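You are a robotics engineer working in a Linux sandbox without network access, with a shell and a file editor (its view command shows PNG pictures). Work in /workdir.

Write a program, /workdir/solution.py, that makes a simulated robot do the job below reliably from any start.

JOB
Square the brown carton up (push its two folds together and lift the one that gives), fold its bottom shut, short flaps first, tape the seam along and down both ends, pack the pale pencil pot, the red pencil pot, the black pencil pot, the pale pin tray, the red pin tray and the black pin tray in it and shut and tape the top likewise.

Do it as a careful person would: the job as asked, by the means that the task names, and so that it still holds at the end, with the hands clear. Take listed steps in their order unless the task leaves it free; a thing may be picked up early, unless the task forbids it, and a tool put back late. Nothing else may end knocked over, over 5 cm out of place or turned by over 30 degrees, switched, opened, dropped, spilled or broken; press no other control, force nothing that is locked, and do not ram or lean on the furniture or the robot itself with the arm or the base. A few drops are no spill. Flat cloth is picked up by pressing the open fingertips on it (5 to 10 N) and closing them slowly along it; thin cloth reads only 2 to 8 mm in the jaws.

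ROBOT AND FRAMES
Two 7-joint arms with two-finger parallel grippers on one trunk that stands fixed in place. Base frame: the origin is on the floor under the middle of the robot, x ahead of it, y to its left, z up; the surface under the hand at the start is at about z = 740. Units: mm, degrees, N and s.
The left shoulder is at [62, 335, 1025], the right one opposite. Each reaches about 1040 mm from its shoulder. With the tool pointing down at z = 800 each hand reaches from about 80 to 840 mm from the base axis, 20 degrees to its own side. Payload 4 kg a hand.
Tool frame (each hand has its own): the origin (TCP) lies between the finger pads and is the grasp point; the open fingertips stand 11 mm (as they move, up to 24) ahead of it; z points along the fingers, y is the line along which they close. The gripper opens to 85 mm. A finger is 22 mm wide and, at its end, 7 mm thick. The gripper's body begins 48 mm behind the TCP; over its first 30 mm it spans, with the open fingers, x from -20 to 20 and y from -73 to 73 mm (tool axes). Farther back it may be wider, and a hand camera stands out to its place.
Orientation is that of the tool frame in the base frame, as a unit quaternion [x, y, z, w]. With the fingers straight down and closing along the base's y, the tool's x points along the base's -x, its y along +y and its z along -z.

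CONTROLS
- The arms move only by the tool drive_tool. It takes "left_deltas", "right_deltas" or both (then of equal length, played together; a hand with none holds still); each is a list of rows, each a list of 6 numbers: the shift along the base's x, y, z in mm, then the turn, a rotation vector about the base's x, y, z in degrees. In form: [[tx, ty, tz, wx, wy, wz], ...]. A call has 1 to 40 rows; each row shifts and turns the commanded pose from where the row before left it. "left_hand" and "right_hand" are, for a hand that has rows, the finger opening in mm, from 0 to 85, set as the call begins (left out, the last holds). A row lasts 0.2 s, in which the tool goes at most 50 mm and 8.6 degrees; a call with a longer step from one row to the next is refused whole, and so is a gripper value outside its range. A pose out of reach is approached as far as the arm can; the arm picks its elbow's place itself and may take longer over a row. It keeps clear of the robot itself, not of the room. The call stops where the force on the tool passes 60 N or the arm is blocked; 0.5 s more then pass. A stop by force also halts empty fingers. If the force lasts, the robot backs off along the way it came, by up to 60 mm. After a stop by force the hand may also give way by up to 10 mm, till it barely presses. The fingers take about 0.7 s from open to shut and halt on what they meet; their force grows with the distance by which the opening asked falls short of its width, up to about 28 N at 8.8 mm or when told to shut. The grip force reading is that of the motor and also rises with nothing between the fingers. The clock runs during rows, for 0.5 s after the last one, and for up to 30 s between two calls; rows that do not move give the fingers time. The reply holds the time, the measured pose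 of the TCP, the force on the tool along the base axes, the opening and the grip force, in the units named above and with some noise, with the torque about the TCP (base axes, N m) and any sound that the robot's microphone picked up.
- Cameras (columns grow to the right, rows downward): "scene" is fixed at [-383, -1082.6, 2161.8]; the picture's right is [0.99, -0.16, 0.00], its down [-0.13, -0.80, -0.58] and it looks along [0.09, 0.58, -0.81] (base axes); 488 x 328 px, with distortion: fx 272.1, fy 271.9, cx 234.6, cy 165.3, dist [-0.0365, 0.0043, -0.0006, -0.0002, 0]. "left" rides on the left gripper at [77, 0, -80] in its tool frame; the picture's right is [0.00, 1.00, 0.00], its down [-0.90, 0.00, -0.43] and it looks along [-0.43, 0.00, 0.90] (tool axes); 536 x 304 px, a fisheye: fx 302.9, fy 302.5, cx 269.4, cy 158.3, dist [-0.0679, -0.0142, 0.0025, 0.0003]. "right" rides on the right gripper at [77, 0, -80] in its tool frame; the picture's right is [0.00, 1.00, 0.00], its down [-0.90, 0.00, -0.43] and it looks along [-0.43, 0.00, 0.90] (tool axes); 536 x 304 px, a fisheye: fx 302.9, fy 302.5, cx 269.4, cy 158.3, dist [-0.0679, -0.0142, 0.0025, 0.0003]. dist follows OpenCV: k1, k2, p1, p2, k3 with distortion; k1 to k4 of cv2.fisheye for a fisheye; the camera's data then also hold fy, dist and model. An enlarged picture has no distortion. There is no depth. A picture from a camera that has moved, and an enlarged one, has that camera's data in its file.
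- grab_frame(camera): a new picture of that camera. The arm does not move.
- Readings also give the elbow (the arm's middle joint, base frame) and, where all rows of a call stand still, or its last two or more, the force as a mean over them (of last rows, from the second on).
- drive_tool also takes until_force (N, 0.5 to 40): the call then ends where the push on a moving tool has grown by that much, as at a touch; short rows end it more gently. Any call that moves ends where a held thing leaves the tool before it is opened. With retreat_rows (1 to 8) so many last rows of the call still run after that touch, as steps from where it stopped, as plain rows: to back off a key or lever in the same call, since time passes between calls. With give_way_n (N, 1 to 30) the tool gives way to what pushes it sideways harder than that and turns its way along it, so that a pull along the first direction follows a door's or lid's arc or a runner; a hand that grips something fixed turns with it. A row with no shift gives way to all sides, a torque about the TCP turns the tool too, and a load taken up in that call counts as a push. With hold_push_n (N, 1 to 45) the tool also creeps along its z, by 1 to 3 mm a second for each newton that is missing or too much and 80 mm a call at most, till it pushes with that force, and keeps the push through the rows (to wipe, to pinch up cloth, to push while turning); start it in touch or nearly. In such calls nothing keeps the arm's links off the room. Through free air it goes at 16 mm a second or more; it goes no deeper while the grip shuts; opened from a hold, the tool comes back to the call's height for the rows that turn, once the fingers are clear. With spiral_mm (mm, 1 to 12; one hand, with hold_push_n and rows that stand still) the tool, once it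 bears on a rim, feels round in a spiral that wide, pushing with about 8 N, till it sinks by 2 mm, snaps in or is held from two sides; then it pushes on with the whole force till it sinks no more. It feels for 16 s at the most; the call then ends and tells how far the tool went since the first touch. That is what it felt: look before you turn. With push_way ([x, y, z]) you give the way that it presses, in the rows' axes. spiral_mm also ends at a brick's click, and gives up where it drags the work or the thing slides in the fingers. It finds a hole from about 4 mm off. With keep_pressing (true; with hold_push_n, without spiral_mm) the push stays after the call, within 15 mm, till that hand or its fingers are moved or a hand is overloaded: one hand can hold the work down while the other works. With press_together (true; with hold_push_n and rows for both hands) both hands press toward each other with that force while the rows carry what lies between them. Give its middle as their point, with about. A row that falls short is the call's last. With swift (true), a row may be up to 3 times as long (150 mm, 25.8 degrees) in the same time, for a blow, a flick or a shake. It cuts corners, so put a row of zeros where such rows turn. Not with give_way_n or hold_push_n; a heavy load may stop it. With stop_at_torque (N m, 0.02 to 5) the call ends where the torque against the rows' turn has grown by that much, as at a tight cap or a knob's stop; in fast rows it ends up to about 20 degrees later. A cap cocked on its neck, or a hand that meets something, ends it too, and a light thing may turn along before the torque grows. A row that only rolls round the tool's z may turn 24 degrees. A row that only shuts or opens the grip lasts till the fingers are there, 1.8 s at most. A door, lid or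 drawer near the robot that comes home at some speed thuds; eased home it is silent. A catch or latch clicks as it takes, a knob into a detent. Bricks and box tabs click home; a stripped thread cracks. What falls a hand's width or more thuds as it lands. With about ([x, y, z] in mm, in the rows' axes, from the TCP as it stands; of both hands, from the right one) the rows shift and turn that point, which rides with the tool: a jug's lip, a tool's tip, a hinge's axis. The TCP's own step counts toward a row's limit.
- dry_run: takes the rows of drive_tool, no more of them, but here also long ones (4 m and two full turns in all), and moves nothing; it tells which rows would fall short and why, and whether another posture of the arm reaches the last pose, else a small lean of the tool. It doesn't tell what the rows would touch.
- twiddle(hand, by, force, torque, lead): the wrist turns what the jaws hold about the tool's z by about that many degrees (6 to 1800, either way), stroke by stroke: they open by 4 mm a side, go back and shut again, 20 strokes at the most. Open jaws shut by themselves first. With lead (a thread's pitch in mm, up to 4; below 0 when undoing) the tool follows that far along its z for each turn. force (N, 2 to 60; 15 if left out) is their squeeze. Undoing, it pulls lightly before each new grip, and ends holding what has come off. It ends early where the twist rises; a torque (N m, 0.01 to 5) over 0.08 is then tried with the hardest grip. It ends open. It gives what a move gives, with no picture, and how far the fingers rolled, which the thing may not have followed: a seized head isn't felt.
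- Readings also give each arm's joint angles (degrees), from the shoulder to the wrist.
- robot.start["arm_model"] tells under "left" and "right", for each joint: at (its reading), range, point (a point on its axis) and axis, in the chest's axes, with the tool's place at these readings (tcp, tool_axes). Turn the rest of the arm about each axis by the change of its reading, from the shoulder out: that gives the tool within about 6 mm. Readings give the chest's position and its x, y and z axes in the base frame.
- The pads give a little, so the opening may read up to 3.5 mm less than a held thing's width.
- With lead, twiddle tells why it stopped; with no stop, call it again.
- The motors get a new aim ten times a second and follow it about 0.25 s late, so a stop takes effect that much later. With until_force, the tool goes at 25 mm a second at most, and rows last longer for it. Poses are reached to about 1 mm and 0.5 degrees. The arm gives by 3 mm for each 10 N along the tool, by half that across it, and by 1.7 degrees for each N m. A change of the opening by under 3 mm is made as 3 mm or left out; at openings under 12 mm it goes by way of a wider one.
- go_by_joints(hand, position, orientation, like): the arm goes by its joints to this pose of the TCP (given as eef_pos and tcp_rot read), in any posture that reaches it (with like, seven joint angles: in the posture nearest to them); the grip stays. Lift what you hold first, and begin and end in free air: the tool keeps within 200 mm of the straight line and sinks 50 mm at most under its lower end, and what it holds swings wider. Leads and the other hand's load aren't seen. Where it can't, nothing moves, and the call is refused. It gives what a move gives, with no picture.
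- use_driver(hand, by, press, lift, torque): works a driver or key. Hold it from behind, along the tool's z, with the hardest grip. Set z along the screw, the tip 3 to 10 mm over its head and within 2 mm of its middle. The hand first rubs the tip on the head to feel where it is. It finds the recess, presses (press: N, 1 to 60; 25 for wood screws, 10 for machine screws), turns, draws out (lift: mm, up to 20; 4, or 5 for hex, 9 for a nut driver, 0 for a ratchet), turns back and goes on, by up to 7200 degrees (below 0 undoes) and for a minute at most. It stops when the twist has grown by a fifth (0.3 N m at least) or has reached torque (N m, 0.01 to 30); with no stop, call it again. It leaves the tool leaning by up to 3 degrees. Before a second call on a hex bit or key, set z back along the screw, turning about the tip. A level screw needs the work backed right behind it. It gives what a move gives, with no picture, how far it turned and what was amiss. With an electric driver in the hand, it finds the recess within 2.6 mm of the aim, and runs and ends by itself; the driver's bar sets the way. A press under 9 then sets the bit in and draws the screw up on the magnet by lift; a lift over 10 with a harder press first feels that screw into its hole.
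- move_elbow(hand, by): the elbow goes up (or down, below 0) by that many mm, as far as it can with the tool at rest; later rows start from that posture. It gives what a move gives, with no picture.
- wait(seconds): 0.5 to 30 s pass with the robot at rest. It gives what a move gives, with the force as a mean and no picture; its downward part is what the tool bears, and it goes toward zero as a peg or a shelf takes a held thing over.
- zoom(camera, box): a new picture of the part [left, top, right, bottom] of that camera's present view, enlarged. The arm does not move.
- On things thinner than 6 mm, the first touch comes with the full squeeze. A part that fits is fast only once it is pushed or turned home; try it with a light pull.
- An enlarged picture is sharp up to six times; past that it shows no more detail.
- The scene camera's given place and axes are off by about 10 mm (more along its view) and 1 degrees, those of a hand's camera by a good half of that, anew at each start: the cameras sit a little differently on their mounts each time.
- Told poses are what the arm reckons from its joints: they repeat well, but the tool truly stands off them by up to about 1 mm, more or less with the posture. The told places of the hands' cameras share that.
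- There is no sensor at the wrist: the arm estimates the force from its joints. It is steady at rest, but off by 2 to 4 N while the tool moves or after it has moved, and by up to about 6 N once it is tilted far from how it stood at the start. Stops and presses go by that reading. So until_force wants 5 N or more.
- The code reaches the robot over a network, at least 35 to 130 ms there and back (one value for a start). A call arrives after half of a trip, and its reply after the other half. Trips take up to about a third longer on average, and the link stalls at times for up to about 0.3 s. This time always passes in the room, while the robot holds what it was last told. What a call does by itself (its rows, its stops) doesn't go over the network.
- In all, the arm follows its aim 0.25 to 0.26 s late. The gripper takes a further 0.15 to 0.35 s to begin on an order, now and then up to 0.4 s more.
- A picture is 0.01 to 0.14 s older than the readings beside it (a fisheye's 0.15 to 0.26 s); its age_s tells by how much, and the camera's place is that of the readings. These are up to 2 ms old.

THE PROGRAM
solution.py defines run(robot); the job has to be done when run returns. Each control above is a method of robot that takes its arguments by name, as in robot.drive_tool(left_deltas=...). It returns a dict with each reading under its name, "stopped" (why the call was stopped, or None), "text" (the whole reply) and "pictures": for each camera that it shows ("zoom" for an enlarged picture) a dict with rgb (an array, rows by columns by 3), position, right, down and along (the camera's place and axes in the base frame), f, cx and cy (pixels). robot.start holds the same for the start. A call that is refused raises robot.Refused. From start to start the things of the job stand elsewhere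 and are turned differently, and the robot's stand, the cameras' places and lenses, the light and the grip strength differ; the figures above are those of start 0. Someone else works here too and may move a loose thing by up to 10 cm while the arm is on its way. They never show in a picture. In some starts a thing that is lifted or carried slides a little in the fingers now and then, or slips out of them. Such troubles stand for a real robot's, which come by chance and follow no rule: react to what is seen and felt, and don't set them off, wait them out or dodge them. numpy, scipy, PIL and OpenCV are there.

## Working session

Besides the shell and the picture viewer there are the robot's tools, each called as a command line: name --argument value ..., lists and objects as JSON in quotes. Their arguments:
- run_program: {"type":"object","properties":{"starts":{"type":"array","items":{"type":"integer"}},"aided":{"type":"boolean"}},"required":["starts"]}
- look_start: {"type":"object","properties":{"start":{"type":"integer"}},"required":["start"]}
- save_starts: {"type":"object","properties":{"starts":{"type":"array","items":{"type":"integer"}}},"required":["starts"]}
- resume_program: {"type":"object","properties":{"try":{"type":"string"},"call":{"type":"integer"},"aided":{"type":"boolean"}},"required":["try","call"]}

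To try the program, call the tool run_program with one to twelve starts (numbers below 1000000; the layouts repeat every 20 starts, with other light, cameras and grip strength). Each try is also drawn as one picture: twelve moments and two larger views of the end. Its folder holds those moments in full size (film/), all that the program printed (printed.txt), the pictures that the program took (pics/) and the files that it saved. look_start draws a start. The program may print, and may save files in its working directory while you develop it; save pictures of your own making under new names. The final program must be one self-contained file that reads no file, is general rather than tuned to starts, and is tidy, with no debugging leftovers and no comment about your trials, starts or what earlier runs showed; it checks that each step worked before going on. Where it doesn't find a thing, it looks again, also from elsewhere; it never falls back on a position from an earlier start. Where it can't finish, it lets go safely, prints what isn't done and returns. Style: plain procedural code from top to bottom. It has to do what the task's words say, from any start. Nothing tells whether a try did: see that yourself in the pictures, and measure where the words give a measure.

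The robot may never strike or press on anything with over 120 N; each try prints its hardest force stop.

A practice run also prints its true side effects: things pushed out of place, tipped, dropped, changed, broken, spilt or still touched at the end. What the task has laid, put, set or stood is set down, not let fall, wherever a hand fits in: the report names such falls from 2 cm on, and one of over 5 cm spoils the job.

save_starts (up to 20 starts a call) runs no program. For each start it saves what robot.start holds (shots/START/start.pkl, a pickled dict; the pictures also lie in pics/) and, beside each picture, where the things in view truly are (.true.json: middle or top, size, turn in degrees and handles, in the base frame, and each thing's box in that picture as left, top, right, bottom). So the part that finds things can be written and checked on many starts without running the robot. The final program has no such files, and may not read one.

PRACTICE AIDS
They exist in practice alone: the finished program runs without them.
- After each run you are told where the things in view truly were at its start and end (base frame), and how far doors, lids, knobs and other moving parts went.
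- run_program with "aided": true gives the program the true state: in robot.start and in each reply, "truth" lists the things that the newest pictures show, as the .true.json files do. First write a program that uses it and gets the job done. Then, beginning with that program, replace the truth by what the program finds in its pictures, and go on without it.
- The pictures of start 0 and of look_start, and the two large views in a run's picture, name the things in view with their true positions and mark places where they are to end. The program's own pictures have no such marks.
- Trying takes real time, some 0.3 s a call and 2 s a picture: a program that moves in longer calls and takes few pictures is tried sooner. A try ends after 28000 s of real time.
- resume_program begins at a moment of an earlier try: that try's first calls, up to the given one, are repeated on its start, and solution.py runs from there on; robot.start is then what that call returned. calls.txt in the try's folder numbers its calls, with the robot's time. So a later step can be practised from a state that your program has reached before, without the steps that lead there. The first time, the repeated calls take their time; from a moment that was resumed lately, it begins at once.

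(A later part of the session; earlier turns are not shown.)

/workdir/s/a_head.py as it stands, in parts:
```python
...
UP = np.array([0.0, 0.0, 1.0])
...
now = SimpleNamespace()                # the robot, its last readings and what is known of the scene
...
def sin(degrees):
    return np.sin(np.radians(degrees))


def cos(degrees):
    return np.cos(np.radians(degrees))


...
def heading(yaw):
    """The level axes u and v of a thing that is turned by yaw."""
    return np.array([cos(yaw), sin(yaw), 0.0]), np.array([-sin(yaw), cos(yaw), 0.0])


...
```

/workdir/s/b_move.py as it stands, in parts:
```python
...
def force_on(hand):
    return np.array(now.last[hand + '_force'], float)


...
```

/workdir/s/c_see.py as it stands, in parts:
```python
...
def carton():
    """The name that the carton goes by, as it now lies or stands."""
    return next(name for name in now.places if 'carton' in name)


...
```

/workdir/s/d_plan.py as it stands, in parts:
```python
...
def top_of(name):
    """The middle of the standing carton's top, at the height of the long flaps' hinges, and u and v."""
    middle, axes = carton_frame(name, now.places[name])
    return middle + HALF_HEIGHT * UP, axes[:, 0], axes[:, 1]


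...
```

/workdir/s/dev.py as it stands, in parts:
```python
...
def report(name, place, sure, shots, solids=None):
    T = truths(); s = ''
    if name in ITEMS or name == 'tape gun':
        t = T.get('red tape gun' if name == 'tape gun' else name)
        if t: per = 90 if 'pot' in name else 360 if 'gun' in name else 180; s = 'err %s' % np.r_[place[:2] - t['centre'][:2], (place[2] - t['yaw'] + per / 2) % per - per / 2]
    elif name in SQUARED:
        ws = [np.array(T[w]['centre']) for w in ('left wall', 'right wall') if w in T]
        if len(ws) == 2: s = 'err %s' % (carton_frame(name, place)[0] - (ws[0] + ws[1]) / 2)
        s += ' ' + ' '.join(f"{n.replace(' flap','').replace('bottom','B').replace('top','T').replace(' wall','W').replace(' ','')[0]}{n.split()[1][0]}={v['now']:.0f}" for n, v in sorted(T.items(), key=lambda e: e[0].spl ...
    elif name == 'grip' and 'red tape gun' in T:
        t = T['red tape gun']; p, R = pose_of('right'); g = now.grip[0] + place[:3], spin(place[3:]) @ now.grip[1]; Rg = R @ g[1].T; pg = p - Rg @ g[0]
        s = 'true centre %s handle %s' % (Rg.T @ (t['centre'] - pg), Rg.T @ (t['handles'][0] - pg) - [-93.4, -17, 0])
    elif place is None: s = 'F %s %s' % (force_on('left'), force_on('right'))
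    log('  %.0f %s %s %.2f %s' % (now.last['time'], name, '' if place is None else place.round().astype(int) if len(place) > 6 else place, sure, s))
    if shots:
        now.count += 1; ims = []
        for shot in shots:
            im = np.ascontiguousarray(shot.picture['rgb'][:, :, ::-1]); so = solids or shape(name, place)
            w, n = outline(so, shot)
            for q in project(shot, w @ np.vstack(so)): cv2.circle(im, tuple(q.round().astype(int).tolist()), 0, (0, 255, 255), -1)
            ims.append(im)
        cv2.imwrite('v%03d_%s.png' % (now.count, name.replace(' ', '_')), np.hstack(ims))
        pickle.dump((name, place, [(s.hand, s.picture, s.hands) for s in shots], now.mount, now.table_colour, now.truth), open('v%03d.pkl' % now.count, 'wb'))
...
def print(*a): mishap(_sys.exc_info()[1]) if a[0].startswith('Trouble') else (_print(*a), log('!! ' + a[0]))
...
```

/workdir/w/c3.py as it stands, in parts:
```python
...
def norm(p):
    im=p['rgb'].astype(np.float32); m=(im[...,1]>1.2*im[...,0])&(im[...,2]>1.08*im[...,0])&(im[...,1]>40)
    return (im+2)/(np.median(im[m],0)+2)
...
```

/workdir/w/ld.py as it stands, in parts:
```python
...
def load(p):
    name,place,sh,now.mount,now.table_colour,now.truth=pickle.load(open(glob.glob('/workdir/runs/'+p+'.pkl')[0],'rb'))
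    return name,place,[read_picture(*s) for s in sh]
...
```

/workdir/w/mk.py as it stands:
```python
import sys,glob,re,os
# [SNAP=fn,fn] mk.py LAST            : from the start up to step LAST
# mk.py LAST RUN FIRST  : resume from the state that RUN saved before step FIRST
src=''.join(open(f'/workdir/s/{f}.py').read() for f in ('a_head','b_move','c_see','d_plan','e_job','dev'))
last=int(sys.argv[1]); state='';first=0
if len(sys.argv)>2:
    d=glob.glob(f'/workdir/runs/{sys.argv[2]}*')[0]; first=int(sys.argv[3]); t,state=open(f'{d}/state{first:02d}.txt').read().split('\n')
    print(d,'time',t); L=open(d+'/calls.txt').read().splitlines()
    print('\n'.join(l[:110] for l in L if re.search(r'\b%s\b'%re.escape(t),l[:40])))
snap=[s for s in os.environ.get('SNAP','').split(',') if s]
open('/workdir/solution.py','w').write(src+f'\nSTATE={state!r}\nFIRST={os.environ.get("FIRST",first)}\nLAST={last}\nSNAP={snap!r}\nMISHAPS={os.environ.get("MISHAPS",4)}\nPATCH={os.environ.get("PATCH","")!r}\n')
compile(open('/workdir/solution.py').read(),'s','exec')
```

```bash
cd /workdir; python3 - <<'E'
import glob,json,numpy as np
run='088_start109'
fs=[f for f in sorted(glob.glob(f'/workdir/runs/{run}/pics/*.png'),key=lambda f:int(f.split('/')[-1].split('_')[0])) if 'scene' not in f]
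J=[json.load(open(f[:-4]+'.json')) for f in fs]
P=[np.array(j['position']) for j in J]; N=[int(f.split('/')[-1].split('_')[0]) for f in fs]
for i in range(len(fs)-1):
    if N[i+1]-N[i]==1 and 'left' in fs[i] and 'right' in fs[i+1]:
        d=P[i+1]-P[i]; L=np.linalg.norm(d)
        if abs(L-420)<6 or abs(L-600)<6:
            yaw=np.degrees(np.arctan2(d[1],d[0])); v=np.array([-np.sin(np.radians(yaw)),np.cos(np.radians(yaw)),0])
            print(N[i],round(L),((P[i]+P[i+1])/2+30*v).round(),round(yaw,1))
E
cat w/sheet.py
```

```text
44 418 [ 448. -183. 1200.] -90.1
69 417 [ 455. -195. 1201.] -71.0
102 420 [ 440. -341. 1200.] -79.9
108 420 [ 435. -340. 1200.] -74.9
133 419 [ 439. -344. 1199.] -74.2
201 600 [ 430. -344. 1151.] -77.5
230 419 [ 473. -229. 1201.] -70.0
256 419 [ 441. -241. 1200.] -70.2
271 419 [ 439. -239. 1200.] -70.6
439 420 [ 450. -236. 1201.] -69.2
459 421 [ 451. -238. 1200.] -69.3
510 421 [ 454. -242. 1200.] -69.4
515 601 [ 425. -153. 1150.] -87.6
571 420 [ 425. -154. 1201.] -87.4
576 599 [ 423. -151. 1151.] -88.2
632 419 [ 424. -151. 1200.] -88.1
637 599 [ 423. -152. 1150.] -88.1
694 419 [ 424. -151. 1201.] -87.9
699 599 [ 423. -152. 1151.] -88.5
754 420 [ 424. -151. 1200.] -88.2
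759 599 [ 423. -153. 1150.] -88.6
815 420 [ 425. -151. 1200.] -88.1
820 599 [ 424. -152. 1150.] -88.5
874 420 [ 425. -150. 1201.] -88.2
880 600 [ 424. -153. 1151.] -88.6
935 420 [ 425. -151. 1200.] -88.3
940 600 [ 424. -153. 1151.] -88.8
# sheet.py run from to [scale]: the program's pictures numbered from..to
import sys,glob,cv2,numpy as np
fs=[f for f in sorted(glob.glob(f'/workdir/runs/{sys.argv[1]}/pics/*.png')) if int(sys.argv[2])<=int(f.split('/')[-1].split('_')[0])<=int(sys.argv[3]) and 'scene' not in f]
n=int(sys.argv[4]) if len(sys.argv)>4 else 5; w=1600//n; h=w*304//536; ims=[]
for f in fs:
    im=cv2.resize(cv2.imread(f),(w,h),interpolation=cv2.INTER_AREA); cv2.putText(im,f.split('/')[-1][:-4],(2,14),0,.5,(0,255,255),1); ims.append(im)
ims+=[ims[0]*0]*(-len(ims)%n)
cv2.imwrite('/workdir/w/o.png',np.vstack([np.hstack(ims[i:i+n]) for i in range(0,len(ims),n)]))
```

```bash
cd /workdir; python3 w/sheet.py 088_start109 470 580 5; sed -n 440,565p runs/088_start109/calls.txt | awk '{printf "%s:%s:%s ", $1,$2,substr($4,1,2)}'
```

```text
440:1123.0:dr 441:1124.0:dr 442:1124.8:dr 443:1129.8:dr 444:1136.8:dr 445:1136.8:gr 446:1141.5:dr 447:1144.1:dr 448:1145.5:dr 449:1145.6:gr 450:1147.5:dr 451:1150.3:go 452:1151.5:dr 453:1152.3:dr 454:1161.4:go 455:1175.9:go 456:1177.0:dr 457:1178.0:dr 458:1178.1:gr 459:1178.2:gr 460:1182.4:dr 461:1184.5:dr 462:1185.5:dr 463:1185.6:gr 464:1185.7:gr 465:1186.8:dr 466:1199.7:go 467:1201.9:dr 468:1202.0:gr 469:1203.9:dr 470:1204.0:gr 471:1207.0:dr 472:1209.6:dr 473:1216.6:dr 474:1218.0:mo 475:1218.0:gr 476:1218.9:dr 477:1226.8:go 478:1228.6:dr 479:1228.6:gr 480:1233.2:dr 481:1234.3:dr 482:1235.9:dr 483:1238.3:dr 484:1241.1:dr 485:1244.9:dr 486:1247.1:dr 487:1248.3:dr 488:1253.4:dr 489:1255.2:dr 490:1258.6:dr 491:1260.6:dr 492:1266.2:dr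 493:1267.5:mo 494:1268.4:mo 495:1268.5:gr 496:1270.8:dr 497:1272.4:dr 498:1274.9:dr 499:1276.3:dr 500:1277.7:dr 501:1278.5:dr 502:1283.1:dr 503:1292.0:dr 504:1295.2:dr 505:1295.3:gr 506:1299.6:dr 507:1302.0:dr 508:1303.4:dr 509:1303.5:gr 510:1305.5:dr 511:1309.0:go 512:1310.2:dr 513:1310.9:dr 514:1314.1:go 515:1318.3:dr 516:1319.3:dr 517:1319.3:gr 518:1319.4:gr 519:1320.9:dr 520:1322.9:dr 521:1323.9:dr 522:1324.0:gr 523:1324.0:gr 524:1325.2:dr 525:1341.0:go 526:1343.1:dr 527:1343.2:gr 528:1345.1:dr 529:1345.2:gr 530:1348.2:dr 531:1350.8:dr 532:1357.8:dr 533:1359.7:mo 534:1359.7:gr 535:1360.7:dr 536:1365.3:go 537:1367.1:dr 538:1367.2:gr 539:1371.5:dr 540:1373.2:dr 541:1375.2:dr 542:1378.1:dr 543:1381.4:dr 544:1385.2:dr 545:1387.4:dr 546:1388.6:dr 547:1393.8:dr 548:1395.5:dr 549:1398.9:dr 550:1400.9:dr 551:1407.7:dr 552:1408.9:mo 553:1409.8:mo 554:1409.9:gr 555:1412.2:dr 556:1413.8:dr 557:1416.3:dr 558:1417.7:dr 559:1419.1:dr 560:1419.9:dr 561:1424.5:dr 562:1433.5:dr 563:1436.7:dr 564:1436.7:gr 565:1441.1:dr 
```

View /workdir/w/o.png

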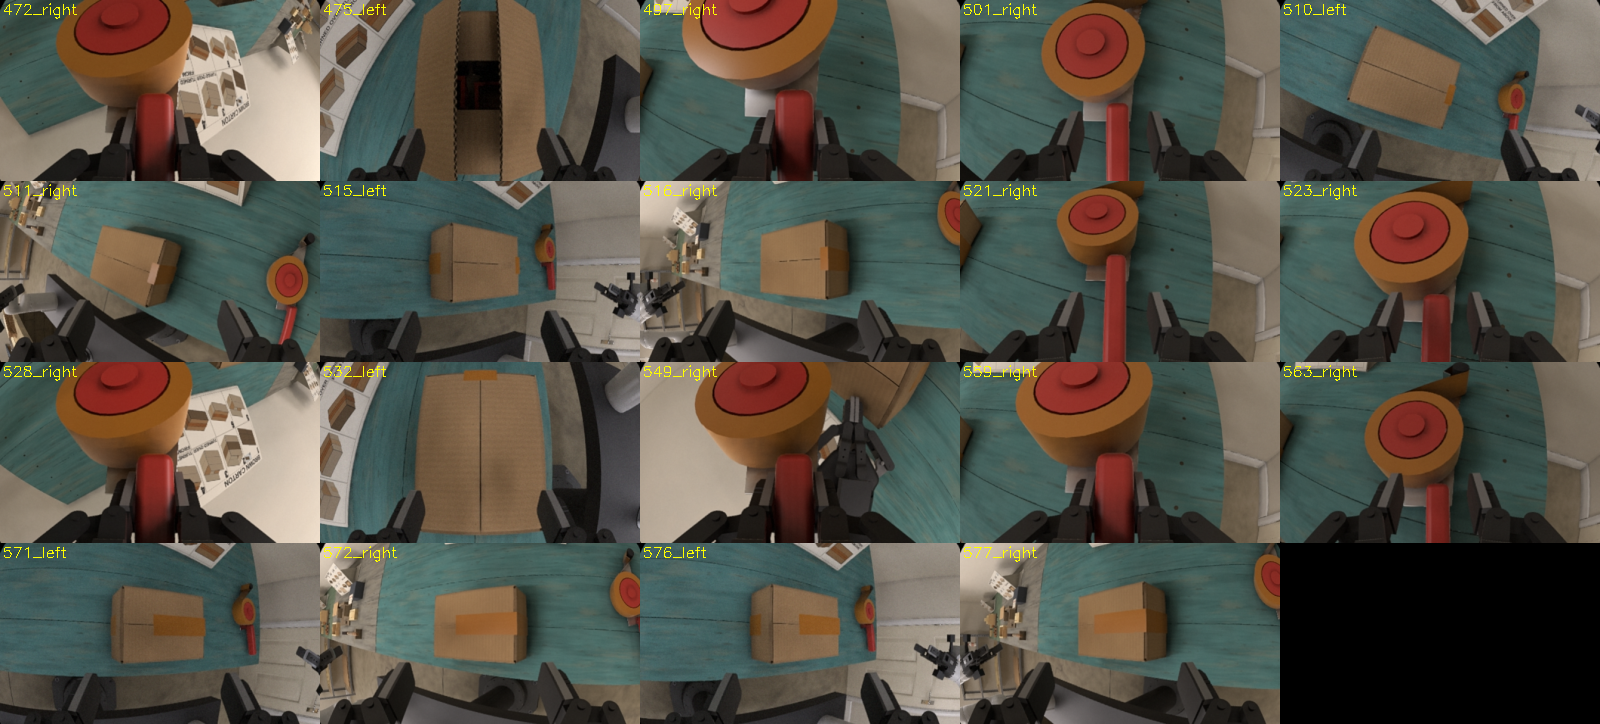

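```bash
cd /workdir; sed -n 400,446p runs/088_start109/calls.txt | awk '{printf "%s:%s:%s ", $1,$2,substr($4,1,2)}'; cat w/tr.sh; MISHAPS=2 python3 w/mk.py 18
```

```text
400:1021.7:dr 401:1030.2:dr 402:1032.6:dr 403:1034.4:dr 404:1042.5:dr 405:1044.7:dr 406:1046.8:dr 407:1048.9:dr 408:1050.7:dr 409:1050.7:gr 410:1050.8:gr 411:1052.0:dr 412:1064.3:go 413:1066.5:dr 414:1066.5:gr 415:1068.6:dr 416:1068.6:gr 417:1071.6:dr 418:1074.0:dr 419:1081.3:dr 420:1082.7:mo 421:1082.8:gr 422:1083.7:dr 423:1087.8:dr 424:1087.8:gr 425:1091.9:dr 426:1093.6:dr 427:1095.2:dr 428:1097.6:dr 429:1098.8:dr 430:1101.5:dr 431:1105.3:dr 432:1107.5:dr 433:1108.9:dr 434:1110.1:dr 435:1115.2:dr 436:1116.4:dr 437:1117.8:dr 438:1118.8:dr 439:1121.4:dr 440:1123.0:dr 441:1124.0:dr 442:1124.8:dr 443:1129.8:dr 444:1136.8:dr 445:1136.8:gr 446:1141.5:dr #!/bin/bash
# tr.sh from to [j|f|jf]
f=$(ls -d /workdir/runs/* | tail -1); [ -n "$RUN" ] && f=$(ls -d /workdir/runs/$RUN)
awk -v a=${1:-0} -v b=${2:-99999} '$1>=a && $1<=b' $f/trace.txt | { [[ $3 == *j* ]] && cat || sed 's/ J\[[^]]*\] E\[[^]]*\]//g'; } | { [[ $3 == *f* ]] && cat || sed -E 's/[a-z][bt]=[-0-9]+ ?//g'; } | sed 's/\[ /[/g' | cut -c1-260
```

run_program --starts '[109]' --aided true

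```text
start 109: the program ran to its end; ended at 475 s after 190 calls; force stops 0; side effects: carton back bottom is still touched; tape gun is still touched; picture: runs/089_start109/film.png
truly, at the start (base frame, mm): brown carton middle [408.0, -76.0, 742.0], turned -70.0 degrees; pale pencil pot middle [529.0, 251.0, 775.0], turned -121.0 degrees; brown carton inside top [368.0, -91.0, 823.0], turned -70.0 degrees; red pencil pot middle [541.0, 158.0, 775.0], turned -42.0 degrees; black pencil pot middle [695.0, 231.0, 775.0], turned -80.0 degrees; pale pin tray middle [349.0, 112.0, 757.0], turned 173.0 degrees; red pin tray middle [361.0, 202.0, 757.0], turned -169.0 degrees; black pin tray middle [451.0, 362.0, 757.0], turned 76.0 degrees; brown carton left top flap middle [478.0, -19.0, 748.0], turned to 0.0 degrees (shut 90.0, open 0.0); brown carton left wall middle [398.0, -48.0, 748.0], turned to 2.0 degrees (shut 90.0, open 0.0); brown carton front top flap middle [491.0, -46.0, 742.0], turned to 0.0 degrees (shut 90.0, open 0.0); brown carton left bottom flap middle [318.0, -77.0, 748.0], turned to 0.0 degrees (shut 90.0, open 0.0); brown carton back wall middle [462.0, -227.0, 751.0], turned to 178.0 degrees (shut 90.0, open 0.0); brown carton back top flap middle [545.0, -197.0, 751.0], turned to 0.0 degrees (shut 90.0, open 0.0); brown carton front bottom flap middle [324.0, -106.0, 742.0], turned to 0.0 degrees (shut 90.0, open 0.0); brown carton back bottom flap middle [378.0, -257.0, 751.0], turned to 0.0 degrees (shut 90.0, open 0.0)
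truly, at the end (base frame, mm): brown carton middle [344.0, -209.0, 869.0], turned -96.0 degrees; pale pencil pot middle [529.0, 251.0, 775.0], turned -121.0 degrees; brown carton inside top [426.0, -217.0, 911.0], turned -96.0 degrees; red pencil pot middle [541.0, 158.0, 775.0], turned -42.0 degrees; black pencil pot middle [695.0, 231.0, 775.0], turned -80.0 degrees; pale pin tray middle [349.0, 112.0, 757.0], turned 173.0 degrees; red pin tray middle [361.0, 202.0, 757.0], turned -169.0 degrees; black pin tray middle [451.0, 362.0, 757.0], turned 76.0 degrees; brown carton left bottom flap middle [433.0, -146.0, 913.0], turned to 90.0 degrees (shut 90.0, open 0.0); red tape gun middle [430.0, -156.0, 1067.0], turned -97.0 degrees; brown carton back bottom flap middle [467.0, -221.0, 917.0], turned to 90.3 degrees (shut 90.0, open 0.0); brown carton back wall middle [507.0, -225.0, 869.0], turned to 90.0 degrees (shut 90.0, open 0.0); brown carton left wall middle [437.0, -106.0, 869.0], turned to 90.0 degrees (shut 90.0, open 0.0); brown carton front bottom flap middle [385.0, -213.0, 917.0], turned to 90.2 degrees (shut 90.0, open 0.0); brown carton right bottom flap middle [419.0, -288.0, 913.0], turned to 90.0 degrees (shut 90.0, open 0.0); brown carton left top flap middle [437.0, -106.0, 784.0], turned to 0.0 degrees (shut 90.0, open 0.0)
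truly, parts that move: brown carton left top flap turns from 90 (shut) to 0 (open) degrees: 0 at the start, 0 to 0 on the way, 0 at the end; brown carton left wall turns from 90 (shut) to 0 (open) degrees: 2 at the start, 2 to 134.2 on the way, 90 at the end; brown carton front top flap turns from 90 (shut) to 0 (open) degrees: 0 at the start, -0.1 to 1.6 on the way, -0.1 at the end; brown carton left bottom flap turns from 90 (shut) to 0 (open) degrees: 0 at the start, 0 to 94.2 on the way, 90 at the end; brown carton back wall turns from 90 (shut) to 0 (open) degrees: 178 at the start, 45.8 to 178 on the way, 90 at the end; brown carton back top flap turns from 90 (shut) to 0 (open) degrees: 0 at the start, -0.1 to 1.3 on the way, 1.3 at the end; brown carton front bottom flap turns from 90 (shut) to 0 (open) degrees: 0 at the start, 0 to 90.5 on the way, 90.2 at the end; brown carton back bottom flap turns from 90 (shut) to 0 (open) degrees: 0 at the start, -3 to 90.3 on the way, 90.3 at the end
326 tape_seam:1826>lay_tape:1801>roll:1765 the tape gun has twisted in the fingers
475 tape_seam:1826>lay_tape:1806>roll:1762>move:308 the right hand did not get where it should right hand out of reach, approached as far as the arm can: row 22 (row 22: the arm would meet the other arm; short by 12.0 mm and 4.0 degrees) heard: rip, rip
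475 print:2089>mishap:2087  right hand out of reach, approached as far as the arm can: row 22 (row 22: the arm would meet the other arm; short by 12.0 mm and 4.0 degrees) heard: rip, rip
```

```bash
cd /workdir; w/tr.sh 262 345 jf; grep -v "^  .* carry" runs/089_start109/log.txt | tail -50; sed -n 1795,1806p solution.py
```

```text
271.1 go_by_joints:3 R[380 -612 1090] F[0 1 0] g85 J[49 -53 75 109 -162 -50 -136] E[-150 -590 1281] |lb=88 fb=52 bb=46 rb=88 lt=0 lw=89 [357 -348 869] y-83 t90
273.3 come_near:4 R[381 -611 852] F[0 1 0] g45 J[58 -70 106 126 -136 -21 -134] E[-136 -670 1177] |lb=88 fb=52 rb=88 bb=46 rt=-0 lw=89 [357 -348 869] y-83 t90
275.4 grip_gun:7 R[438 -590 811] F[0 -1 -1] g45 J[72 -68 118 125 -132 -6 -138] E[-46 -704 1186] |rb=88 lb=88 fb=52 bb=46 rt=-0 lw=89 [357 -348 869] y-83 t90
278.4 grip_gun:10 R[440 -590 771] F[0 0 0] g45 J[75 -72 125 124 -130 -2 -136] E[-30 -718 1162] |lb=88 fb=52 rb=88 bb=46 rt=-0 lw=89 [357 -348 869] y-83 t90
281.0 take:3 R[440 -591 771] F[1 -1 0] g22 J[75 -72 125 124 -130 -2 -136] E[-30 -718 1162] |lb=88 fb=52 rb=88 bb=46 rt=-0 lw=89 [357 -348 869] y-83 t90
289.1 carry_gun:3 R[480 -660 1062] F[0 1 -4] g22 J[87 -83 58 77 -128 -88 -2] E[46 -746 1085] |lb=88 fb=52 bb=46 rb=88 lw=89 [357 -348 869] y-83 t90 [485 -649 1013] y95 t91
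290.6 lay_tape:36 R[480 -660 1061] F[0 1 -4] g22 J[82 -72 75 77 -145 -78 9] E[13 -726 1158] |lb=88 fb=52 bb=46 rb=88 lw=89 [357 -348 869] y-83 t90 [485 -650 1013] y95 t91
291.6 lay_tape:39 L[350 -198 1104] F[5 -1 -2] g85 J[57 22 -24 83 42 56 -113] E[148 206 1417] |lb=88 fb=52 bb=46 rb=88 lw=89 [357 -348 869] y-83 t90 [485 -650 1013] y95 t91
295.2 lay_tape:39 L[429 -275 1023] F[2 -1 0] g80 J[24 49 -61 69 39 49 4] E[350 210 1306] |lb=88 fb=52 bb=46 rb=88 lw=89 [357 -348 869] y-83 t90 [485 -649 1013] y95 t91
300.1 lay_tape:42 L[429 -278 932] F[1 1 22] g86 J[25 53 -54 78 43 34 0] E[365 198 1283] |lb=90 fb=90 bb=90 rb=90 lt=0 lw=89 [357 -348 869] y-83 t90 [485 -649 1013] y95 t91
302.1 lay_tape:44 R[471 -611 1016] F[0 1 -4] g22 J[79 -75 76 90 -142 -71 5] E[-6 -729 1143] |lb=90 fb=90 bb=90 rb=90 lt=0 lw=89 [358 -348 869] y-83 t90 [475 -601 967] y98 t89
303.7 lay_tape:45 R[469 -599 1016] F[1 0 -4] g22 J[79 -74 76 92 -142 -69 3] E[-9 -727 1145] |lb=90 fb=90 bb=90 rb=90 lt=0 lw=89 [358 -348 869] y-83 t90 [473 -589 967] y98 t89
306.1 lay_tape:46 R[466 -585 1023] F[0 -4 -5] g22 J[78 -72 76 96 -143 -66 2] E[-16 -721 1162] |lb=90 fb=90 bb=90 rb=90 lt=0 lw=89 [358 -348 869] y-83 t90 [471 -577 974] y98 t89 heard: rip
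307.2 lay_tape:46 R[466 -584 1023] F[1 -6 -4] g22 J[77 -72 76 96 -142 -66 2] E[-17 -720 1162] |lb=90 fb=90 bb=90 rb=90 lt=0 lw=89 [358 -348 869] y-83 t90 [471 -576 974] y98 t90
308.4 lay_tape:46 R[466 -583 1023] F[1 -6 -3] g22 J[77 -72 76 97 -142 -66 1] E[-18 -720 1164] |lb=90 fb=90 bb=90 rb=90 lt=0 lw=89 [358 -348 869] y-83 t90 [470 -575 974] y98 t90
312.0 lay_tape:47 R[466 -582 1063] F[2 -6 -6] g23 J[78 -69 73 92 -145 -70 1] E[-11 -713 1184] |lb=90 fb=90 bb=90 rb=90 lt=0 lw=89 [358 -348 869] y-83 t90 [470 -574 1013] y100 t90 heard: rip
315.8 lay_tape:48 R[464 -562 1090] F[2 0 -5] g22 J[78 -65 70 93 -146 -70 -2] E[-11 -703 1207] |lb=90 fb=90 bb=90 rb=90 lt=0 lw=89 [358 -348 869] y-83 t90 [469 -555 1040] y99 t89 heard: rip
317.9 lay_tape:49 R[465 -572 1076] F[0 -2 -1] g22 J[78 -67 71 94 -145 -69 -1] E[-13 -707 1197] |lb=90 fb=90 bb=90 rb=90 lt=0 lw=89 [358 -348 869] y-83 t90 [469 -564 1027] y98 t90
319.1 lay_tape:49 R[464 -572 1075] F[0 -3 -1] g22 J[78 -67 71 94 -145 -69 -1] E[-14 -707 1197] |lb=90 fb=90 bb=90 rb=90 lt=0 lw=89 [358 -348 869] y-83 t90 [470 -565 1025] y98 t90
320.3 lay_tape:49 R[464 -573 1074] F[0 -4 2] g22 J[77 -67 71 94 -145 -69 0] E[-14 -708 1195] |lb=90 fb=90 bb=90 rb=90 lt=0 lw=89 [358 -348 869] y-83 t90 [469 -566 1025] y98 t90
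326.0 lay_tape:50 R[452 -471 1071] F[2 -7 -6] g45 J[75 -60 68 111 -146 -56 -11] E[-27 -680 1242] |lb=90 fb=90 bb=90 rb=90 lt=0 lw=90 [358 -341 869] y-83 t90 [460 -492 1027] y-146 t78
327.7 withdraw:7 R[456 -488 1069] F[1 -3 -5] g43 J[76 -62 69 108 -146 -58 -9] E[-22 -688 1230] |lb=90 fb=90 bb=90 rb=90 lt=0 lw=90 [358 -341 869] y-83 t90 [463 -504 1025] y-168 t79
329.0 withdraw:9 L[429 -275 948] F[3 -1 -4] g80 J[24 52 -56 76 43 38 1] E[365 202 1285] R[458 -486 1070] F[0 2 -7] g22 J[76 -62 69 107 -146 -58 -9] E[-21 -690 1228] |rb=90 bb=90 fb=90 lb=90 rt=-0 [341 -209 869] y-96 t90 [460 -480 1024] y123 t79 STOP stopped in
330.0 withdraw:9 L[430 -274 958] F[3 -1 -3] g80 J[24 52 -57 75 42 40 3] E[364 204 1287] |rb=90 bb=90 fb=90 lb=90 rt=-0 [341 -209 869] y-96 t90 [460 -480 1024] y123 t79
332.0 withdraw:10 L[431 -273 1090] F[1 0 -2] g80 J[26 47 -63 59 36 59 8] E[336 208 1318] |rb=90 bb=90 fb=90 lb=90 lw=90 [341 -209 869] y-96 t90 [460 -480 1024] y123 t79
333.5 withdraw:9 R[458 -486 1110] F[0 2 -6] g22 J[76 -59 66 102 -149 -63 -10] E[-17 -681 1244] |rb=90 bb=90 fb=90 lb=90 lw=90 [341 -209 869] y-96 t90 [460 -480 1064] y123 t79
334.5 withdraw:10 R[457 -486 1110] F[-1 1 -4] g22 J[76 -59 66 102 -149 -63 -10] E[-18 -681 1244] |rb=90 bb=90 fb=90 lb=90 lw=90 [341 -209 869] y-96 t90 [460 -480 1064] y123 t79
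335.3 stand_by:4 L[431 -274 1090] F[1 0 -2] g80 J[26 47 -63 59 36 59 8] E[336 208 1318] |rb=90 bb=90 fb=90 lb=90 lw=90 [341 -209 869] y-96 t90 [460 -480 1064] y123 t79
340.8 stand_by:4 L[340 699 1101] F[2 -1 0] g80 J[-90 40 -82 69 41 101 20] E[50 598 1349] |rb=90 bb=90 fb=90 rt=-0 [341 -209 869] y-96 t90 [460 -480 1064] y123 t79
4 fold its bottom shut t 191.8
  199 inverted carton [ 441 -339  -80    0    0    1    2    1    2    1    3    1] 0.85 err [-1.6  1.3  0. ] rb=-0 lb=0 fb=0 bb=0 rt=-0 lw=90
  199 inverted carton [ 441 -339  -80    0    0    1    2    1    2    1    3    1] 0.85 err [-1.6  1.3  0. ] rb=-0 lb=0 fb=0 bb=0 rt=-0 lw=90
  199 inverted carton [ 441 -339  -80    0    0    0    0   -1    2    1    3    1] 0.00 err [-1.6  1.3  0. ] rb=-0 lb=0 fb=0 bb=0 rt=-0 lw=90
  215 inverted carton [ 446 -342  -79    2  -11    0    0    0    2    1    3    1] 0.93 err [ 3.1 -1.5  0. ] lb=0 rb=-0 bb=0 fb=0 lt=0 lw=90
  242 fold  0.00 F [3.6 3.4 7.1] [-1.5 -1.   5.2]
  252 fold  0.00 F [6.1 0.9 6.8] [-3.5  0.3 19. ]
  259 inverted carton [ 440 -340  -82    1   88   88   50   45   -1    0    2    1] 0.95 err [ 1.1 -2.4  0. ] lb=88 rb=88 fb=52 bb=46 rt=-0 lw=89
  259 inverted carton [ 440 -340  -82    1   88   88   50   45   -1    0    2    1] 0.95 err [ 1.1 -2.4  0. ] lb=88 rb=88 fb=52 bb=46 rt=-0 lw=89
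  259 inverted carton [ 440 -340  -82    1   88   88   50   44   -1    0    2    1] 0.00 err [ 1.1 -2.4  0. ] lb=88 rb=88 fb=52 bb=46 rt=-0 lw=89
5 tape its bottom t 258.8
  273 tape gun [ 481.8 -560.7   15.8] 0.96 err [-3.2  4.3  0.8]
  275 tape gun [ 482.3 -561.    16.1] 0.85 err [-2.7  4.   1.1]
  281 height [  75  -72  125  124 -130   -2 -136] 960.82 
  291 grip [ 0.4 -0.3  1.8  0.4 -1.4 -0.9] 1.00 true centre [-3.2 -0.1 -1.2] handle [-3.6 -0.1 -2.6]
  295 inverted carton [ 438 -340  -83    1   88   88   51   45   -1    0    2    1] 0.98 err [-0.2 -2.4  0. ] lb=88 fb=52 bb=46 rb=88 lw=89
  304 roll  0.00 F [ 3.9 -0.2 20.4] [ 1.   0.4 -4.5]
  306 roll  0.00 F [ 3.8  0.  20.4] [ 0.4 -3.9 -4.7]
  307 roll  0.00 F [ 3.8  0.1 20.5] [ 1.3 -5.6 -4.1]
  308 roll  0.00 F [ 3.8  0.1 20.4] [ 1.2 -6.5 -3.4]
  312 roll  0.00 F [ 3.4 -0.2 18.3] [ 2.  -5.6 -5.8]
  316 roll  0.00 F [ 3.4 -0.6 18.2] [ 1.9  0.5 -5. ]
  318 roll  0.00 F [ 3.5 -0.6 18.3] [-0.1 -2.1 -0.9]
  319 roll  0.00 F [ 3.4 -0.5 18.1] [-0.1 -3.  -0.6]
  320 roll  0.00 F [ 3.5 -0.6 18.2] [ 0.3 -3.8  2.5]
  326 roll  0.00 F [ 0.   5.8 19.5] [ 1.8 -7.  -6.5]
!! 326 tape_seam:1826>lay_tape:1801>roll:1765 the tape gun has twisted in the fingers
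  341 height [  76  -59   66  102 -149  -63  -10] 1150.00 
  351 grip [ 3.5 -0.   6.5 -0.1 11.8 -0. ] 1.00 true centre [ 1.4 -5.4  1.6] handle [ 0.8 -4.7  0.1]
  360 tape gun [ 485.7 -567.4   14.9] 0.92 err [-2.3  3.6  0.9]
  391 inverted carton [ 423 -218  -96    0   88   88   56   35   -1    0    3    2] 0.90 err [ 0.3 -1.3  0. ] fb=90 lb=90 bb=90 rb=90 ft=-0 lt=0 lw=90
  391 inverted carton [ 423 -218  -96    0   90   90   90   89   -1    0    3    2] 0.98 err [ 0.3 -1.3  0. ] fb=90 lb=90 bb=90 rb=90 ft=-0 lt=0 lw=90
  391 inverted carton [ 423 -218  -96    0   90   90   90   89   -1    0    3    2] 0.98 err [ 0.3 -1.3  0. ] fb=90 lb=90 bb=90 rb=90 ft=-0 lt=0 lw=90
  400 inverted carton [ 424 -219  -95    0   90   90   89   74   -1    1    3    2] 0.96 err [ 0.8 -2.6  0. ] lb=90 rb=90 fb=90 bb=90 lt=0 rt=-0 lw=90
  400 inverted carton [ 424 -219  -95    0   90   90   89   74   -1    1    3    2] 0.96 err [ 0.8 -2.6  0. ] lb=90 rb=90 fb=90 bb=90 lt=0 rt=-0 lw=90
  400 tape [0.1 0.  1. ] 0.00 
  418 tape gun [ 485.1 -566.7   14.8] 0.94 err [-2.9  4.3  0.8]
  420 tape gun [ 485.7 -567.1   15. ] 0.84 err [-2.3  3.9  1. ]
  425 height [  75  -72  125  124 -131   -1 -135] 960.82 
  434 grip [ 0.3 -0.3  1.6  0.4 -1.2 -1.1] 1.00 true centre [-2.  -0.9 -2.7] handle [-2.6 -0.1 -2.9]
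  438 inverted carton [ 422 -218  -96   -1   90   90   89   82   -1    1    3    2] 0.96 err [-0.6 -2.   0. ] lb=90 bb=90 fb=90 rb=90 lw=90
  446 roll  0.00 F [ 0.   2.1 20.8] [ 0.6  0.6 -5.5]
  448 roll  0.00 F [ 0.1  2.4 20.8] [-1.8 -7.9 -3.1]
  451 roll  0.00 F [ 0.2  2.4 20.7] [-1.  -5.  -5.7]
  455 roll  0.00 F [ 0.6  1.7 20.6] [-1.8  1.  -4.8]
  457 roll  0.00 F [ 0.7  1.6 20.5] [-1.1  0.   0. ]
  458 roll  0.00 F [ 0.9  1.5 20.4] [-0.4 -0.2  3.3]
  463 roll  2.00 F [ 0.7  1.6 20.5] [ 0.2 -0.5  2.7]
!! 475 tape_seam:1826>lay_tape:1806>roll:1762>move:308 the right hand did not get where it should right hand out of reach, approached as far as the arm can: row 22 (row 22: the arm would meet the other arm; short by 12.0 mm and 4.0 degrees) heard: rip, rip
!! 475 print:2089>mishap:2087  right hand out of reach, approached as far as the arm can: row 22 (row 22: the arm would meet the other arm; short by 12.0 mm and 4.0 degrees) heard: rip, rip
    move({'right': [on_wall(1, -LEG, 0, 20)]}, step=25)
    roll(on_wall(1, -LEG, 0, 7))
    stand_off = press(lambda s: on_wall(1, -LEG, 8, s), u)
    roll(on_wall(1, -6, 8, stand_off))
    roll(on_top(110, 120, 0, 6), on_top(104, 118, 0, 6), step=3)
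    stand_off = press(lambda s: on_top(104, 118, 8, s), UP)
    roll(on_top(0, 118, 8, stand_off))

    move({'left': [shifted(straddle, 40 * UP)]}, {'left': 85}, step=10)
    move({'left': [shifted(steady, 40 * UP), shifted(steady, 8 * UP)]}, {'left': 0}, step=20, give=25)
    move({'left': [shifted(steady, -17 * UP)]}, step=4, give=25)
    roll(*[on_top(0, pitch, 2, stand_off) for pitch in np.linspace(118, 40, 12)], step=45)
```

```bash
cd /workdir; python3 - <<'E'
import glob,re,numpy as np
out=[]
for f in sorted(glob.glob('runs/0[78]*/trace.txt')):
    L=[l for l in open(f) if 'lay_tape' in l]
    rows=[]
    for l in L:
        m=re.match(r'([\d.]+) lay_tape:(\d+) R\[([^\]]*)\] F\[([^\]]*)\] g(\d+)',l)
        if m: rows.append((float(m[1]),int(m[2]),np.array(m[3].split(),float),np.array(m[4].split(),float),int(m[5]),l))
    for i in range(2,len(rows)):
        d=rows[i][2]-rows[i-1][2]
        if 90<np.linalg.norm(d[:2])<112 and abs(d[2])<8 and d[1]>0 and 4.5<rows[i][0]-rows[i-1][0]<6.5 and rows[i][1]==rows[i-1][1]+1 and rows[i-1][1]<52:
            j=i-1
            while rows[j][1]==rows[i-1][1]: j-=1
            u=-d/np.linalg.norm(d); dF=rows[i-1][3]-rows[j][3]
            out.append((dF@u,dF[2],i-1-j,rows[i][4],f.split('/')[1],rows[i][0],rows[i][5].count('rip')))
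out.sort(reverse=True)
print(len(out))
for o in out[:14]: print('%.1f %.1f n%d g%d %s %.0f rip%d'%o)
print(np.percentile([o[0] for o in out],[5,25,50,75,95]))
E
grep -h "twisted\|turned in" runs/0[78]*/printed.txt | cut -c1-150 | head -20
```

```text
138
3.9 7.0 n3 g45 089_start109 326 rip0
3.1 8.0 n1 g22 081_start44 345 rip3
2.6 8.0 n1 g22 086_start86 2113 rip3
2.4 9.0 n1 g22 086_start84 341 rip3
2.2 7.0 n2 g22 071_start13 1051 rip3
2.2 8.0 n1 g22 083_start66 1134 rip3
2.2 8.0 n1 g22 074_start15 317 rip3
2.2 8.0 n2 g22 086_start88 502 rip3
2.1 9.0 n1 g22 074_start6 275 rip3
2.1 8.0 n1 g22 081_start41 984 rip3
2.0 7.0 n1 g22 074_start3 399 rip3
2.0 9.0 n2 g22 078_start28 1306 rip3
2.0 8.0 n1 g22 073_start6 819 rip3
2.0 8.0 n1 g22 086_start81 1506 rip3
[-1.99602016 -1.01410177  0.          0.92111096  2.18379603]
289 tape_seam:1792>lay_tape:1754>check_grip:1503 the tape gun has turned in the fingers
326 tape_seam:1826>lay_tape:1801>roll:1765 the tape gun has twisted in the fingers
```

```bash
cd /workdir; python3 - <<'E'
s=open('s/dev.py').read()
s=s.replace("""    elif place is None: s = 'F %s %s' % (force_on('left'), force_on('right'))
""","""    elif place is None:
        s = 'F %s %s' % (force_on('left'), force_on('right'))
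        N = {t['name']: t for t in now.last.get('truth', [])}
        if name == 'roll' and 'red tape gun' in N and 'brown carton' in N:
            g, c = N['red tape gun'], N['brown carton']; u = top_of(carton())[1]; u = heading(c['yaw'])[0] * np.sign(heading(c['yaw'])[0] @ u)
            d = np.subtract(g['centre'], g['handles'][0]); pitch = np.degrees(np.arctan2(-d[2], d @ u)) + np.degrees(np.arctan2(17, 93.4))
            r = g['centre'] + 141.5 * (u * cos(pitch) - UP * sin(pitch)) - 50.5 * (u * sin(pitch) + UP * cos(pitch)) - np.array(c['centre'])
            s += ' roller u %.1f z %.1f pitch %.1f' % (r @ u, r[2] - 48, pitch)
""")
open('s/dev.py','w').write(s)
E
MISHAPS=1 python3 w/mk.py 6 089 5
```

```text
/workdir/runs/089_start109 time 258.8
105 258.8 s drive_tool
106 258.8 s grab_frame
```

```bash
cd /workdir; sed -n 103,110p runs/089_start109/calls.txt
```

```text
103 255.7 s drive_tool
104 257.8 s drive_tool
105 258.8 s drive_tool
106 258.8 s grab_frame
107 258.9 s grab_frame
108 260.0 s drive_tool
109 271.1 s go_by_joints
110 273.3 s drive_tool
```

resume_program --try "089_start109" --call 107 --aided true

```text
start 109: the program ran to its end; ended at 404 s after 56 calls; force stops 0; side effects: none; picture: runs/090_start109/film.png
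truly, at the start (base frame, mm): brown carton middle [408.0, -76.0, 742.0], turned -70.0 degrees; pale pencil pot middle [529.0, 251.0, 775.0], turned -121.0 degrees; brown carton inside top [368.0, -91.0, 823.0], turned -70.0 degrees; red pencil pot middle [541.0, 158.0, 775.0], turned -42.0 degrees; black pencil pot middle [695.0, 231.0, 775.0], turned -80.0 degrees; pale pin tray middle [349.0, 112.0, 757.0], turned 173.0 degrees; red pin tray middle [361.0, 202.0, 757.0], turned -169.0 degrees; black pin tray middle [451.0, 362.0, 757.0], turned 76.0 degrees; brown carton left top flap middle [478.0, -19.0, 748.0], turned to 0.0 degrees (shut 90.0, open 0.0); brown carton left wall middle [398.0, -48.0, 748.0], turned to 2.0 degrees (shut 90.0, open 0.0); brown carton front top flap middle [491.0, -46.0, 742.0], turned to 0.0 degrees (shut 90.0, open 0.0); brown carton left bottom flap middle [318.0, -77.0, 748.0], turned to 0.0 degrees (shut 90.0, open 0.0); brown carton back wall middle [462.0, -227.0, 751.0], turned to 178.0 degrees (shut 90.0, open 0.0); brown carton back top flap middle [545.0, -197.0, 751.0], turned to 0.0 degrees (shut 90.0, open 0.0); brown carton front bottom flap middle [324.0, -106.0, 742.0], turned to 0.0 degrees (shut 90.0, open 0.0); brown carton back bottom flap middle [378.0, -257.0, 751.0], turned to 0.0 degrees (shut 90.0, open 0.0)
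truly, at the end (base frame, mm): brown carton middle [359.0, -349.0, 869.0], turned -82.0 degrees; pale pencil pot middle [529.0, 251.0, 775.0], turned -121.0 degrees; brown carton inside top [440.0, -338.0, 911.0], turned -82.0 degrees; red pencil pot middle [541.0, 158.0, 775.0], turned -42.0 degrees; black pencil pot middle [695.0, 231.0, 775.0], turned -80.0 degrees; pale pin tray middle [349.0, 112.0, 757.0], turned 173.0 degrees; red pin tray middle [361.0, 202.0, 757.0], turned -169.0 degrees; black pin tray middle [451.0, 362.0, 757.0], turned 76.0 degrees; brown carton left bottom flap middle [430.0, -269.0, 913.0], turned to 89.9 degrees (shut 90.0, open 0.0); brown carton right bottom flap middle [450.0, -410.0, 913.0], turned to 89.9 degrees (shut 90.0, open 0.0); brown carton left wall middle [425.0, -228.0, 869.0], turned to 89.3 degrees (shut 90.0, open 0.0); brown carton right wall middle [456.0, -450.0, 869.0], turned to 89.3 degrees (shut 90.0, open 0.0); brown carton front bottom flap middle [399.0, -344.0, 917.0], turned to 90.1 degrees (shut 90.0, open 0.0); brown carton back bottom flap middle [481.0, -334.0, 917.0], turned to 90.2 degrees (shut 90.0, open 0.0); brown carton left top flap middle [425.0, -228.0, 784.0], turned to 0.0 degrees (shut 90.0, open 0.0); brown carton right top flap middle [455.0, -450.0, 784.0], turned to -0.0 degrees (shut 90.0, open 0.0)
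truly, parts that move: brown carton left top flap turns from 90 (shut) to 0 (open) degrees: 0 at the start, 0 to 0 on the way, 0 at the end; brown carton left wall turns from 90 (shut) to 0 (open) degrees: 2 at the start, 2 to 134.2 on the way, 89.3 at the end; brown carton front top flap turns from 90 (shut) to 0 (open) degrees: 0 at the start, -0.3 to 1.6 on the way, 0.1 at the end; brown carton left bottom flap turns from 90 (shut) to 0 (open) degrees: 0 at the start, 0 to 94.2 on the way, 89.9 at the end; brown carton back wall turns from 90 (shut) to 0 (open) degrees: 178 at the start, 45.8 to 178 on the way, 90.7 at the end; brown carton back top flap turns from 90 (shut) to 0 (open) degrees: 0 at the start, -0.3 to 1.6 on the way, 1.5 at the end; brown carton front bottom flap turns from 90 (shut) to 0 (open) degrees: 0 at the start, 0 to 90.5 on the way, 90.1 at the end; brown carton back bottom flap turns from 90 (shut) to 0 (open) degrees: 0 at the start, -3 to 90.3 on the way, 90.2 at the end
```

```bash
cd /workdir; cat runs/090_start109/log.txt; w/tr.sh 300 335
```

```text
5 tape its bottom t 258.9
  273 tape gun [ 480.2 -560.7   15.9] 0.95 err [-4.8  4.3  0.9]
  275 tape gun [ 482.2 -561.2   16. ] 0.85 err [-2.8  3.8  1. ]
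  281 height [  75  -72  125  124 -131   -2 -135] 960.82 
  290 grip [ 0.2 -0.2  1.8  0.3 -1.4 -0.9] 1.00 true centre [-2.8 -0.4 -1.2] handle [-3.7  0.5 -2.7]
  295 inverted carton [ 438 -341  -82    1   88   88   53   46   -1    0    2    1] 0.93 err [-0.7 -2.9  0. ] lb=88 bb=46 fb=52 rb=88 lw=89
  302 roll  0.00 F [-1.3  0.8 17.1] [-1.5  2.1 -4.3] roller u 134.2 z -42.7 pitch 122.3
  305 roll  0.00 F [-1.4  1.1 17.1] [ 0.6 -5.4 -4.8] roller u 126.1 z -39.5 pitch 120.4
  308 roll  0.00 F [-1.3  1.  17.2] [ 1.1 -6.2 -3.4] roller u 125.2 z 1.3 pitch 120.3
  311 roll  0.00 F [-1.3  0.6 17. ] [ 0.2  2.1 -5.8] roller u 106.3 z 23.6 pitch 118.4
  314 roll  0.00 F [-1.1  0.5 16.8] [ 1.8 -1.1  1. ] roller u 113.2 z 11.7 pitch 119.0
  319 roll  2.00 F [-1.2  0.4 16.8] [1.8 0.2 1.7] roller u 5.4 z 14.0 pitch 120.2
  331 roll  0.00 F [ 0.3  4.2 17.1] [0.6 1.2 4.4] roller u -1.1 z 13.4 pitch 39.2
  333 grip [-1.1 -0.3 -0.2 -0.   0.6 -0.9] 1.00 true centre [-1.5 -4.8 -1.7] handle [-1.4 -1.9 -3.2]
  337 roll  0.00 F [ 0.4  4.  17.1] [-0.1  0.7  4.2] roller u -50.3 z 13.1 pitch 35.9
  342 roll  1.00 F [ 0.5  3.9 17. ] [-2.2 -0.1  6.2] roller u -99.1 z 13.4 pitch 35.7
  347 roll  0.00 F [ 0.5  3.9 17.1] [-2.1  1.1 -4. ] roller u -131.1 z -6.7 pitch 40.1
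  349 roll  0.00 F [ 2.1  0.5 16.3] [-1.2  8.3 -2.5] roller u -123.8 z -13.2 pitch 42.8
  352 roll  0.00 F [ 2.2  0.4 16.3] [-1.1  6.6 -3.3] roller u -126.0 z -53.2 pitch 43.6
  355 roll  0.00 F [ 2.   0.7 16.4] [ 0.4  0.  -4.4] roller u -224.9 z -50.8 pitch 60.0
  360 height [  69   15   -3   93 -130  -87  -62] 1144.76 
  368 height [  74  -52   68   90 -146  -69    5] 1004.40 
  376 grip [-0.5  0.3 -0.1  0.   1.   0.9] 1.00 true centre [ 0.3 -5.6  2. ] handle [ 0.  -4.1  0.7]
  384 tape gun [ 484.7 -568.5   14.7] 0.86 err [-2.3  4.5  0.7]
  404 inverted carton [ 441 -341  -82    1   90   90   87   90    0    0    3    2] 0.98 err [ 0.4 -1.7  0. ] lb=90 rb=90 fb=90 bb=90 lt=0 rt=-0 lw=89
  404 inverted carton [ 441 -341  -82    1   90   90   87   90    0    0    3    2] 0.98 err [ 0.4 -1.7  0. ] lb=90 rb=90 fb=90 bb=90 lt=0 rt=-0 lw=89
  404 tape [1. 1. 1.] 0.00 
300.7 lay_tape:44 R[471 -612 1015] F[0 1 -5] g22 |lw=89 [357 -348 869] y-83 t90 [475 -601 966] y99 t89
302.3 lay_tape:45 R[470 -598 1016] F[-2 2 -4] g22 |lw=89 [357 -348 869] y-83 t90 [474 -588 967] y99 t89
304.7 lay_tape:46 R[467 -586 1023] F[1 -5 -5] g22 |lw=89 [357 -348 869] y-83 t90 [471 -577 974] y99 t89 heard: rip
307.5 lay_tape:47 R[466 -585 1064] F[1 -6 -3] g22 |lw=89 [357 -348 869] y-83 t90 [471 -576 1015] y99 t89 heard: rip
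311.3 lay_tape:48 R[464 -562 1090] F[0 2 -6] g22 |lw=89 [358 -348 869] y-83 t90 [469 -554 1041] y99 t89 heard: rip
313.5 lay_tape:49 R[465 -570 1078] F[2 -1 1] g22 |lw=89 [358 -348 869] y-83 t90 [469 -562 1028] y99 t90
318.6 lay_tape:50 R[452 -467 1077] F[2 0 2] g22 |lw=89 [358 -348 869] y-83 t90 [456 -457 1028] y99 t89 heard: rip, rip, rip
320.4 lay_tape:52 L[431 -273 976] F[2 -1 -2] g85 |lw=89 [358 -348 869] y-83 t90 [457 -458 1028] y99 t89
323.8 lay_tape:53 L[501 -256 950] F[0 0 -2] g0 |lw=89 [358 -348 869] y-83 t90 [457 -458 1028] y99 t89
325.8 lay_tape:54 L[501 -256 939] F[0 5 17] g0 |lw=89 [358 -348 869] y-83 t90 [457 -457 1028] y99 t89
331.4 lay_tape:55 R[419 -214 1079] F[1 1 4] g22 |lw=89 [360 -348 869] y-83 t90 [430 -260 1059] y-84 t90 heard: rip
332.2 raise_elbow:3 R[419 -214 1079] F[0 1 4] g22 |lw=89 [360 -348 869] y-83 t90 [430 -260 1059] y-84 t90
333.1 raise_elbow:3 R[419 -214 1079] F[1 1 4] g22 |lw=89 [360 -348 869] y-83 t90 [430 -260 1059] y-84 t90
```

```bash
cd /workdir; for s in 105 106 107 110 111 117; do echo == $s; cat runs/088_start$s/printed.txt; done; python3 w/sheet.py 088_start107 135 340 6
```

```text
== 105
Trouble while trying to pack the pale pin tray: the fingers missed the pale pin tray
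== 106
Trouble while trying to pack the pale pencil pot: the fingers missed the pale pencil pot
== 107
Trouble while trying to tape its bottom: the tape gun has slipped out of the fingers
Trouble while trying to tape its bottom: the tape does not cover the seam and both ends
Trouble while trying to tape its top: the tape gun has slipped out of the fingers
== 110
Trouble while trying to pack the red pencil pot: the fingers missed the red pencil pot
== 111
Trouble while trying to pack the pale pencil pot: the fingers missed the pale pencil pot
Trouble while trying to pack the black pencil pot: the black pencil pot has slipped out of the fingers
== 117
Trouble while trying to tape its bottom: the tape gun has slipped out of the fingers
Trouble while trying to pack the red pencil pot: the fingers missed the red pencil pot
```

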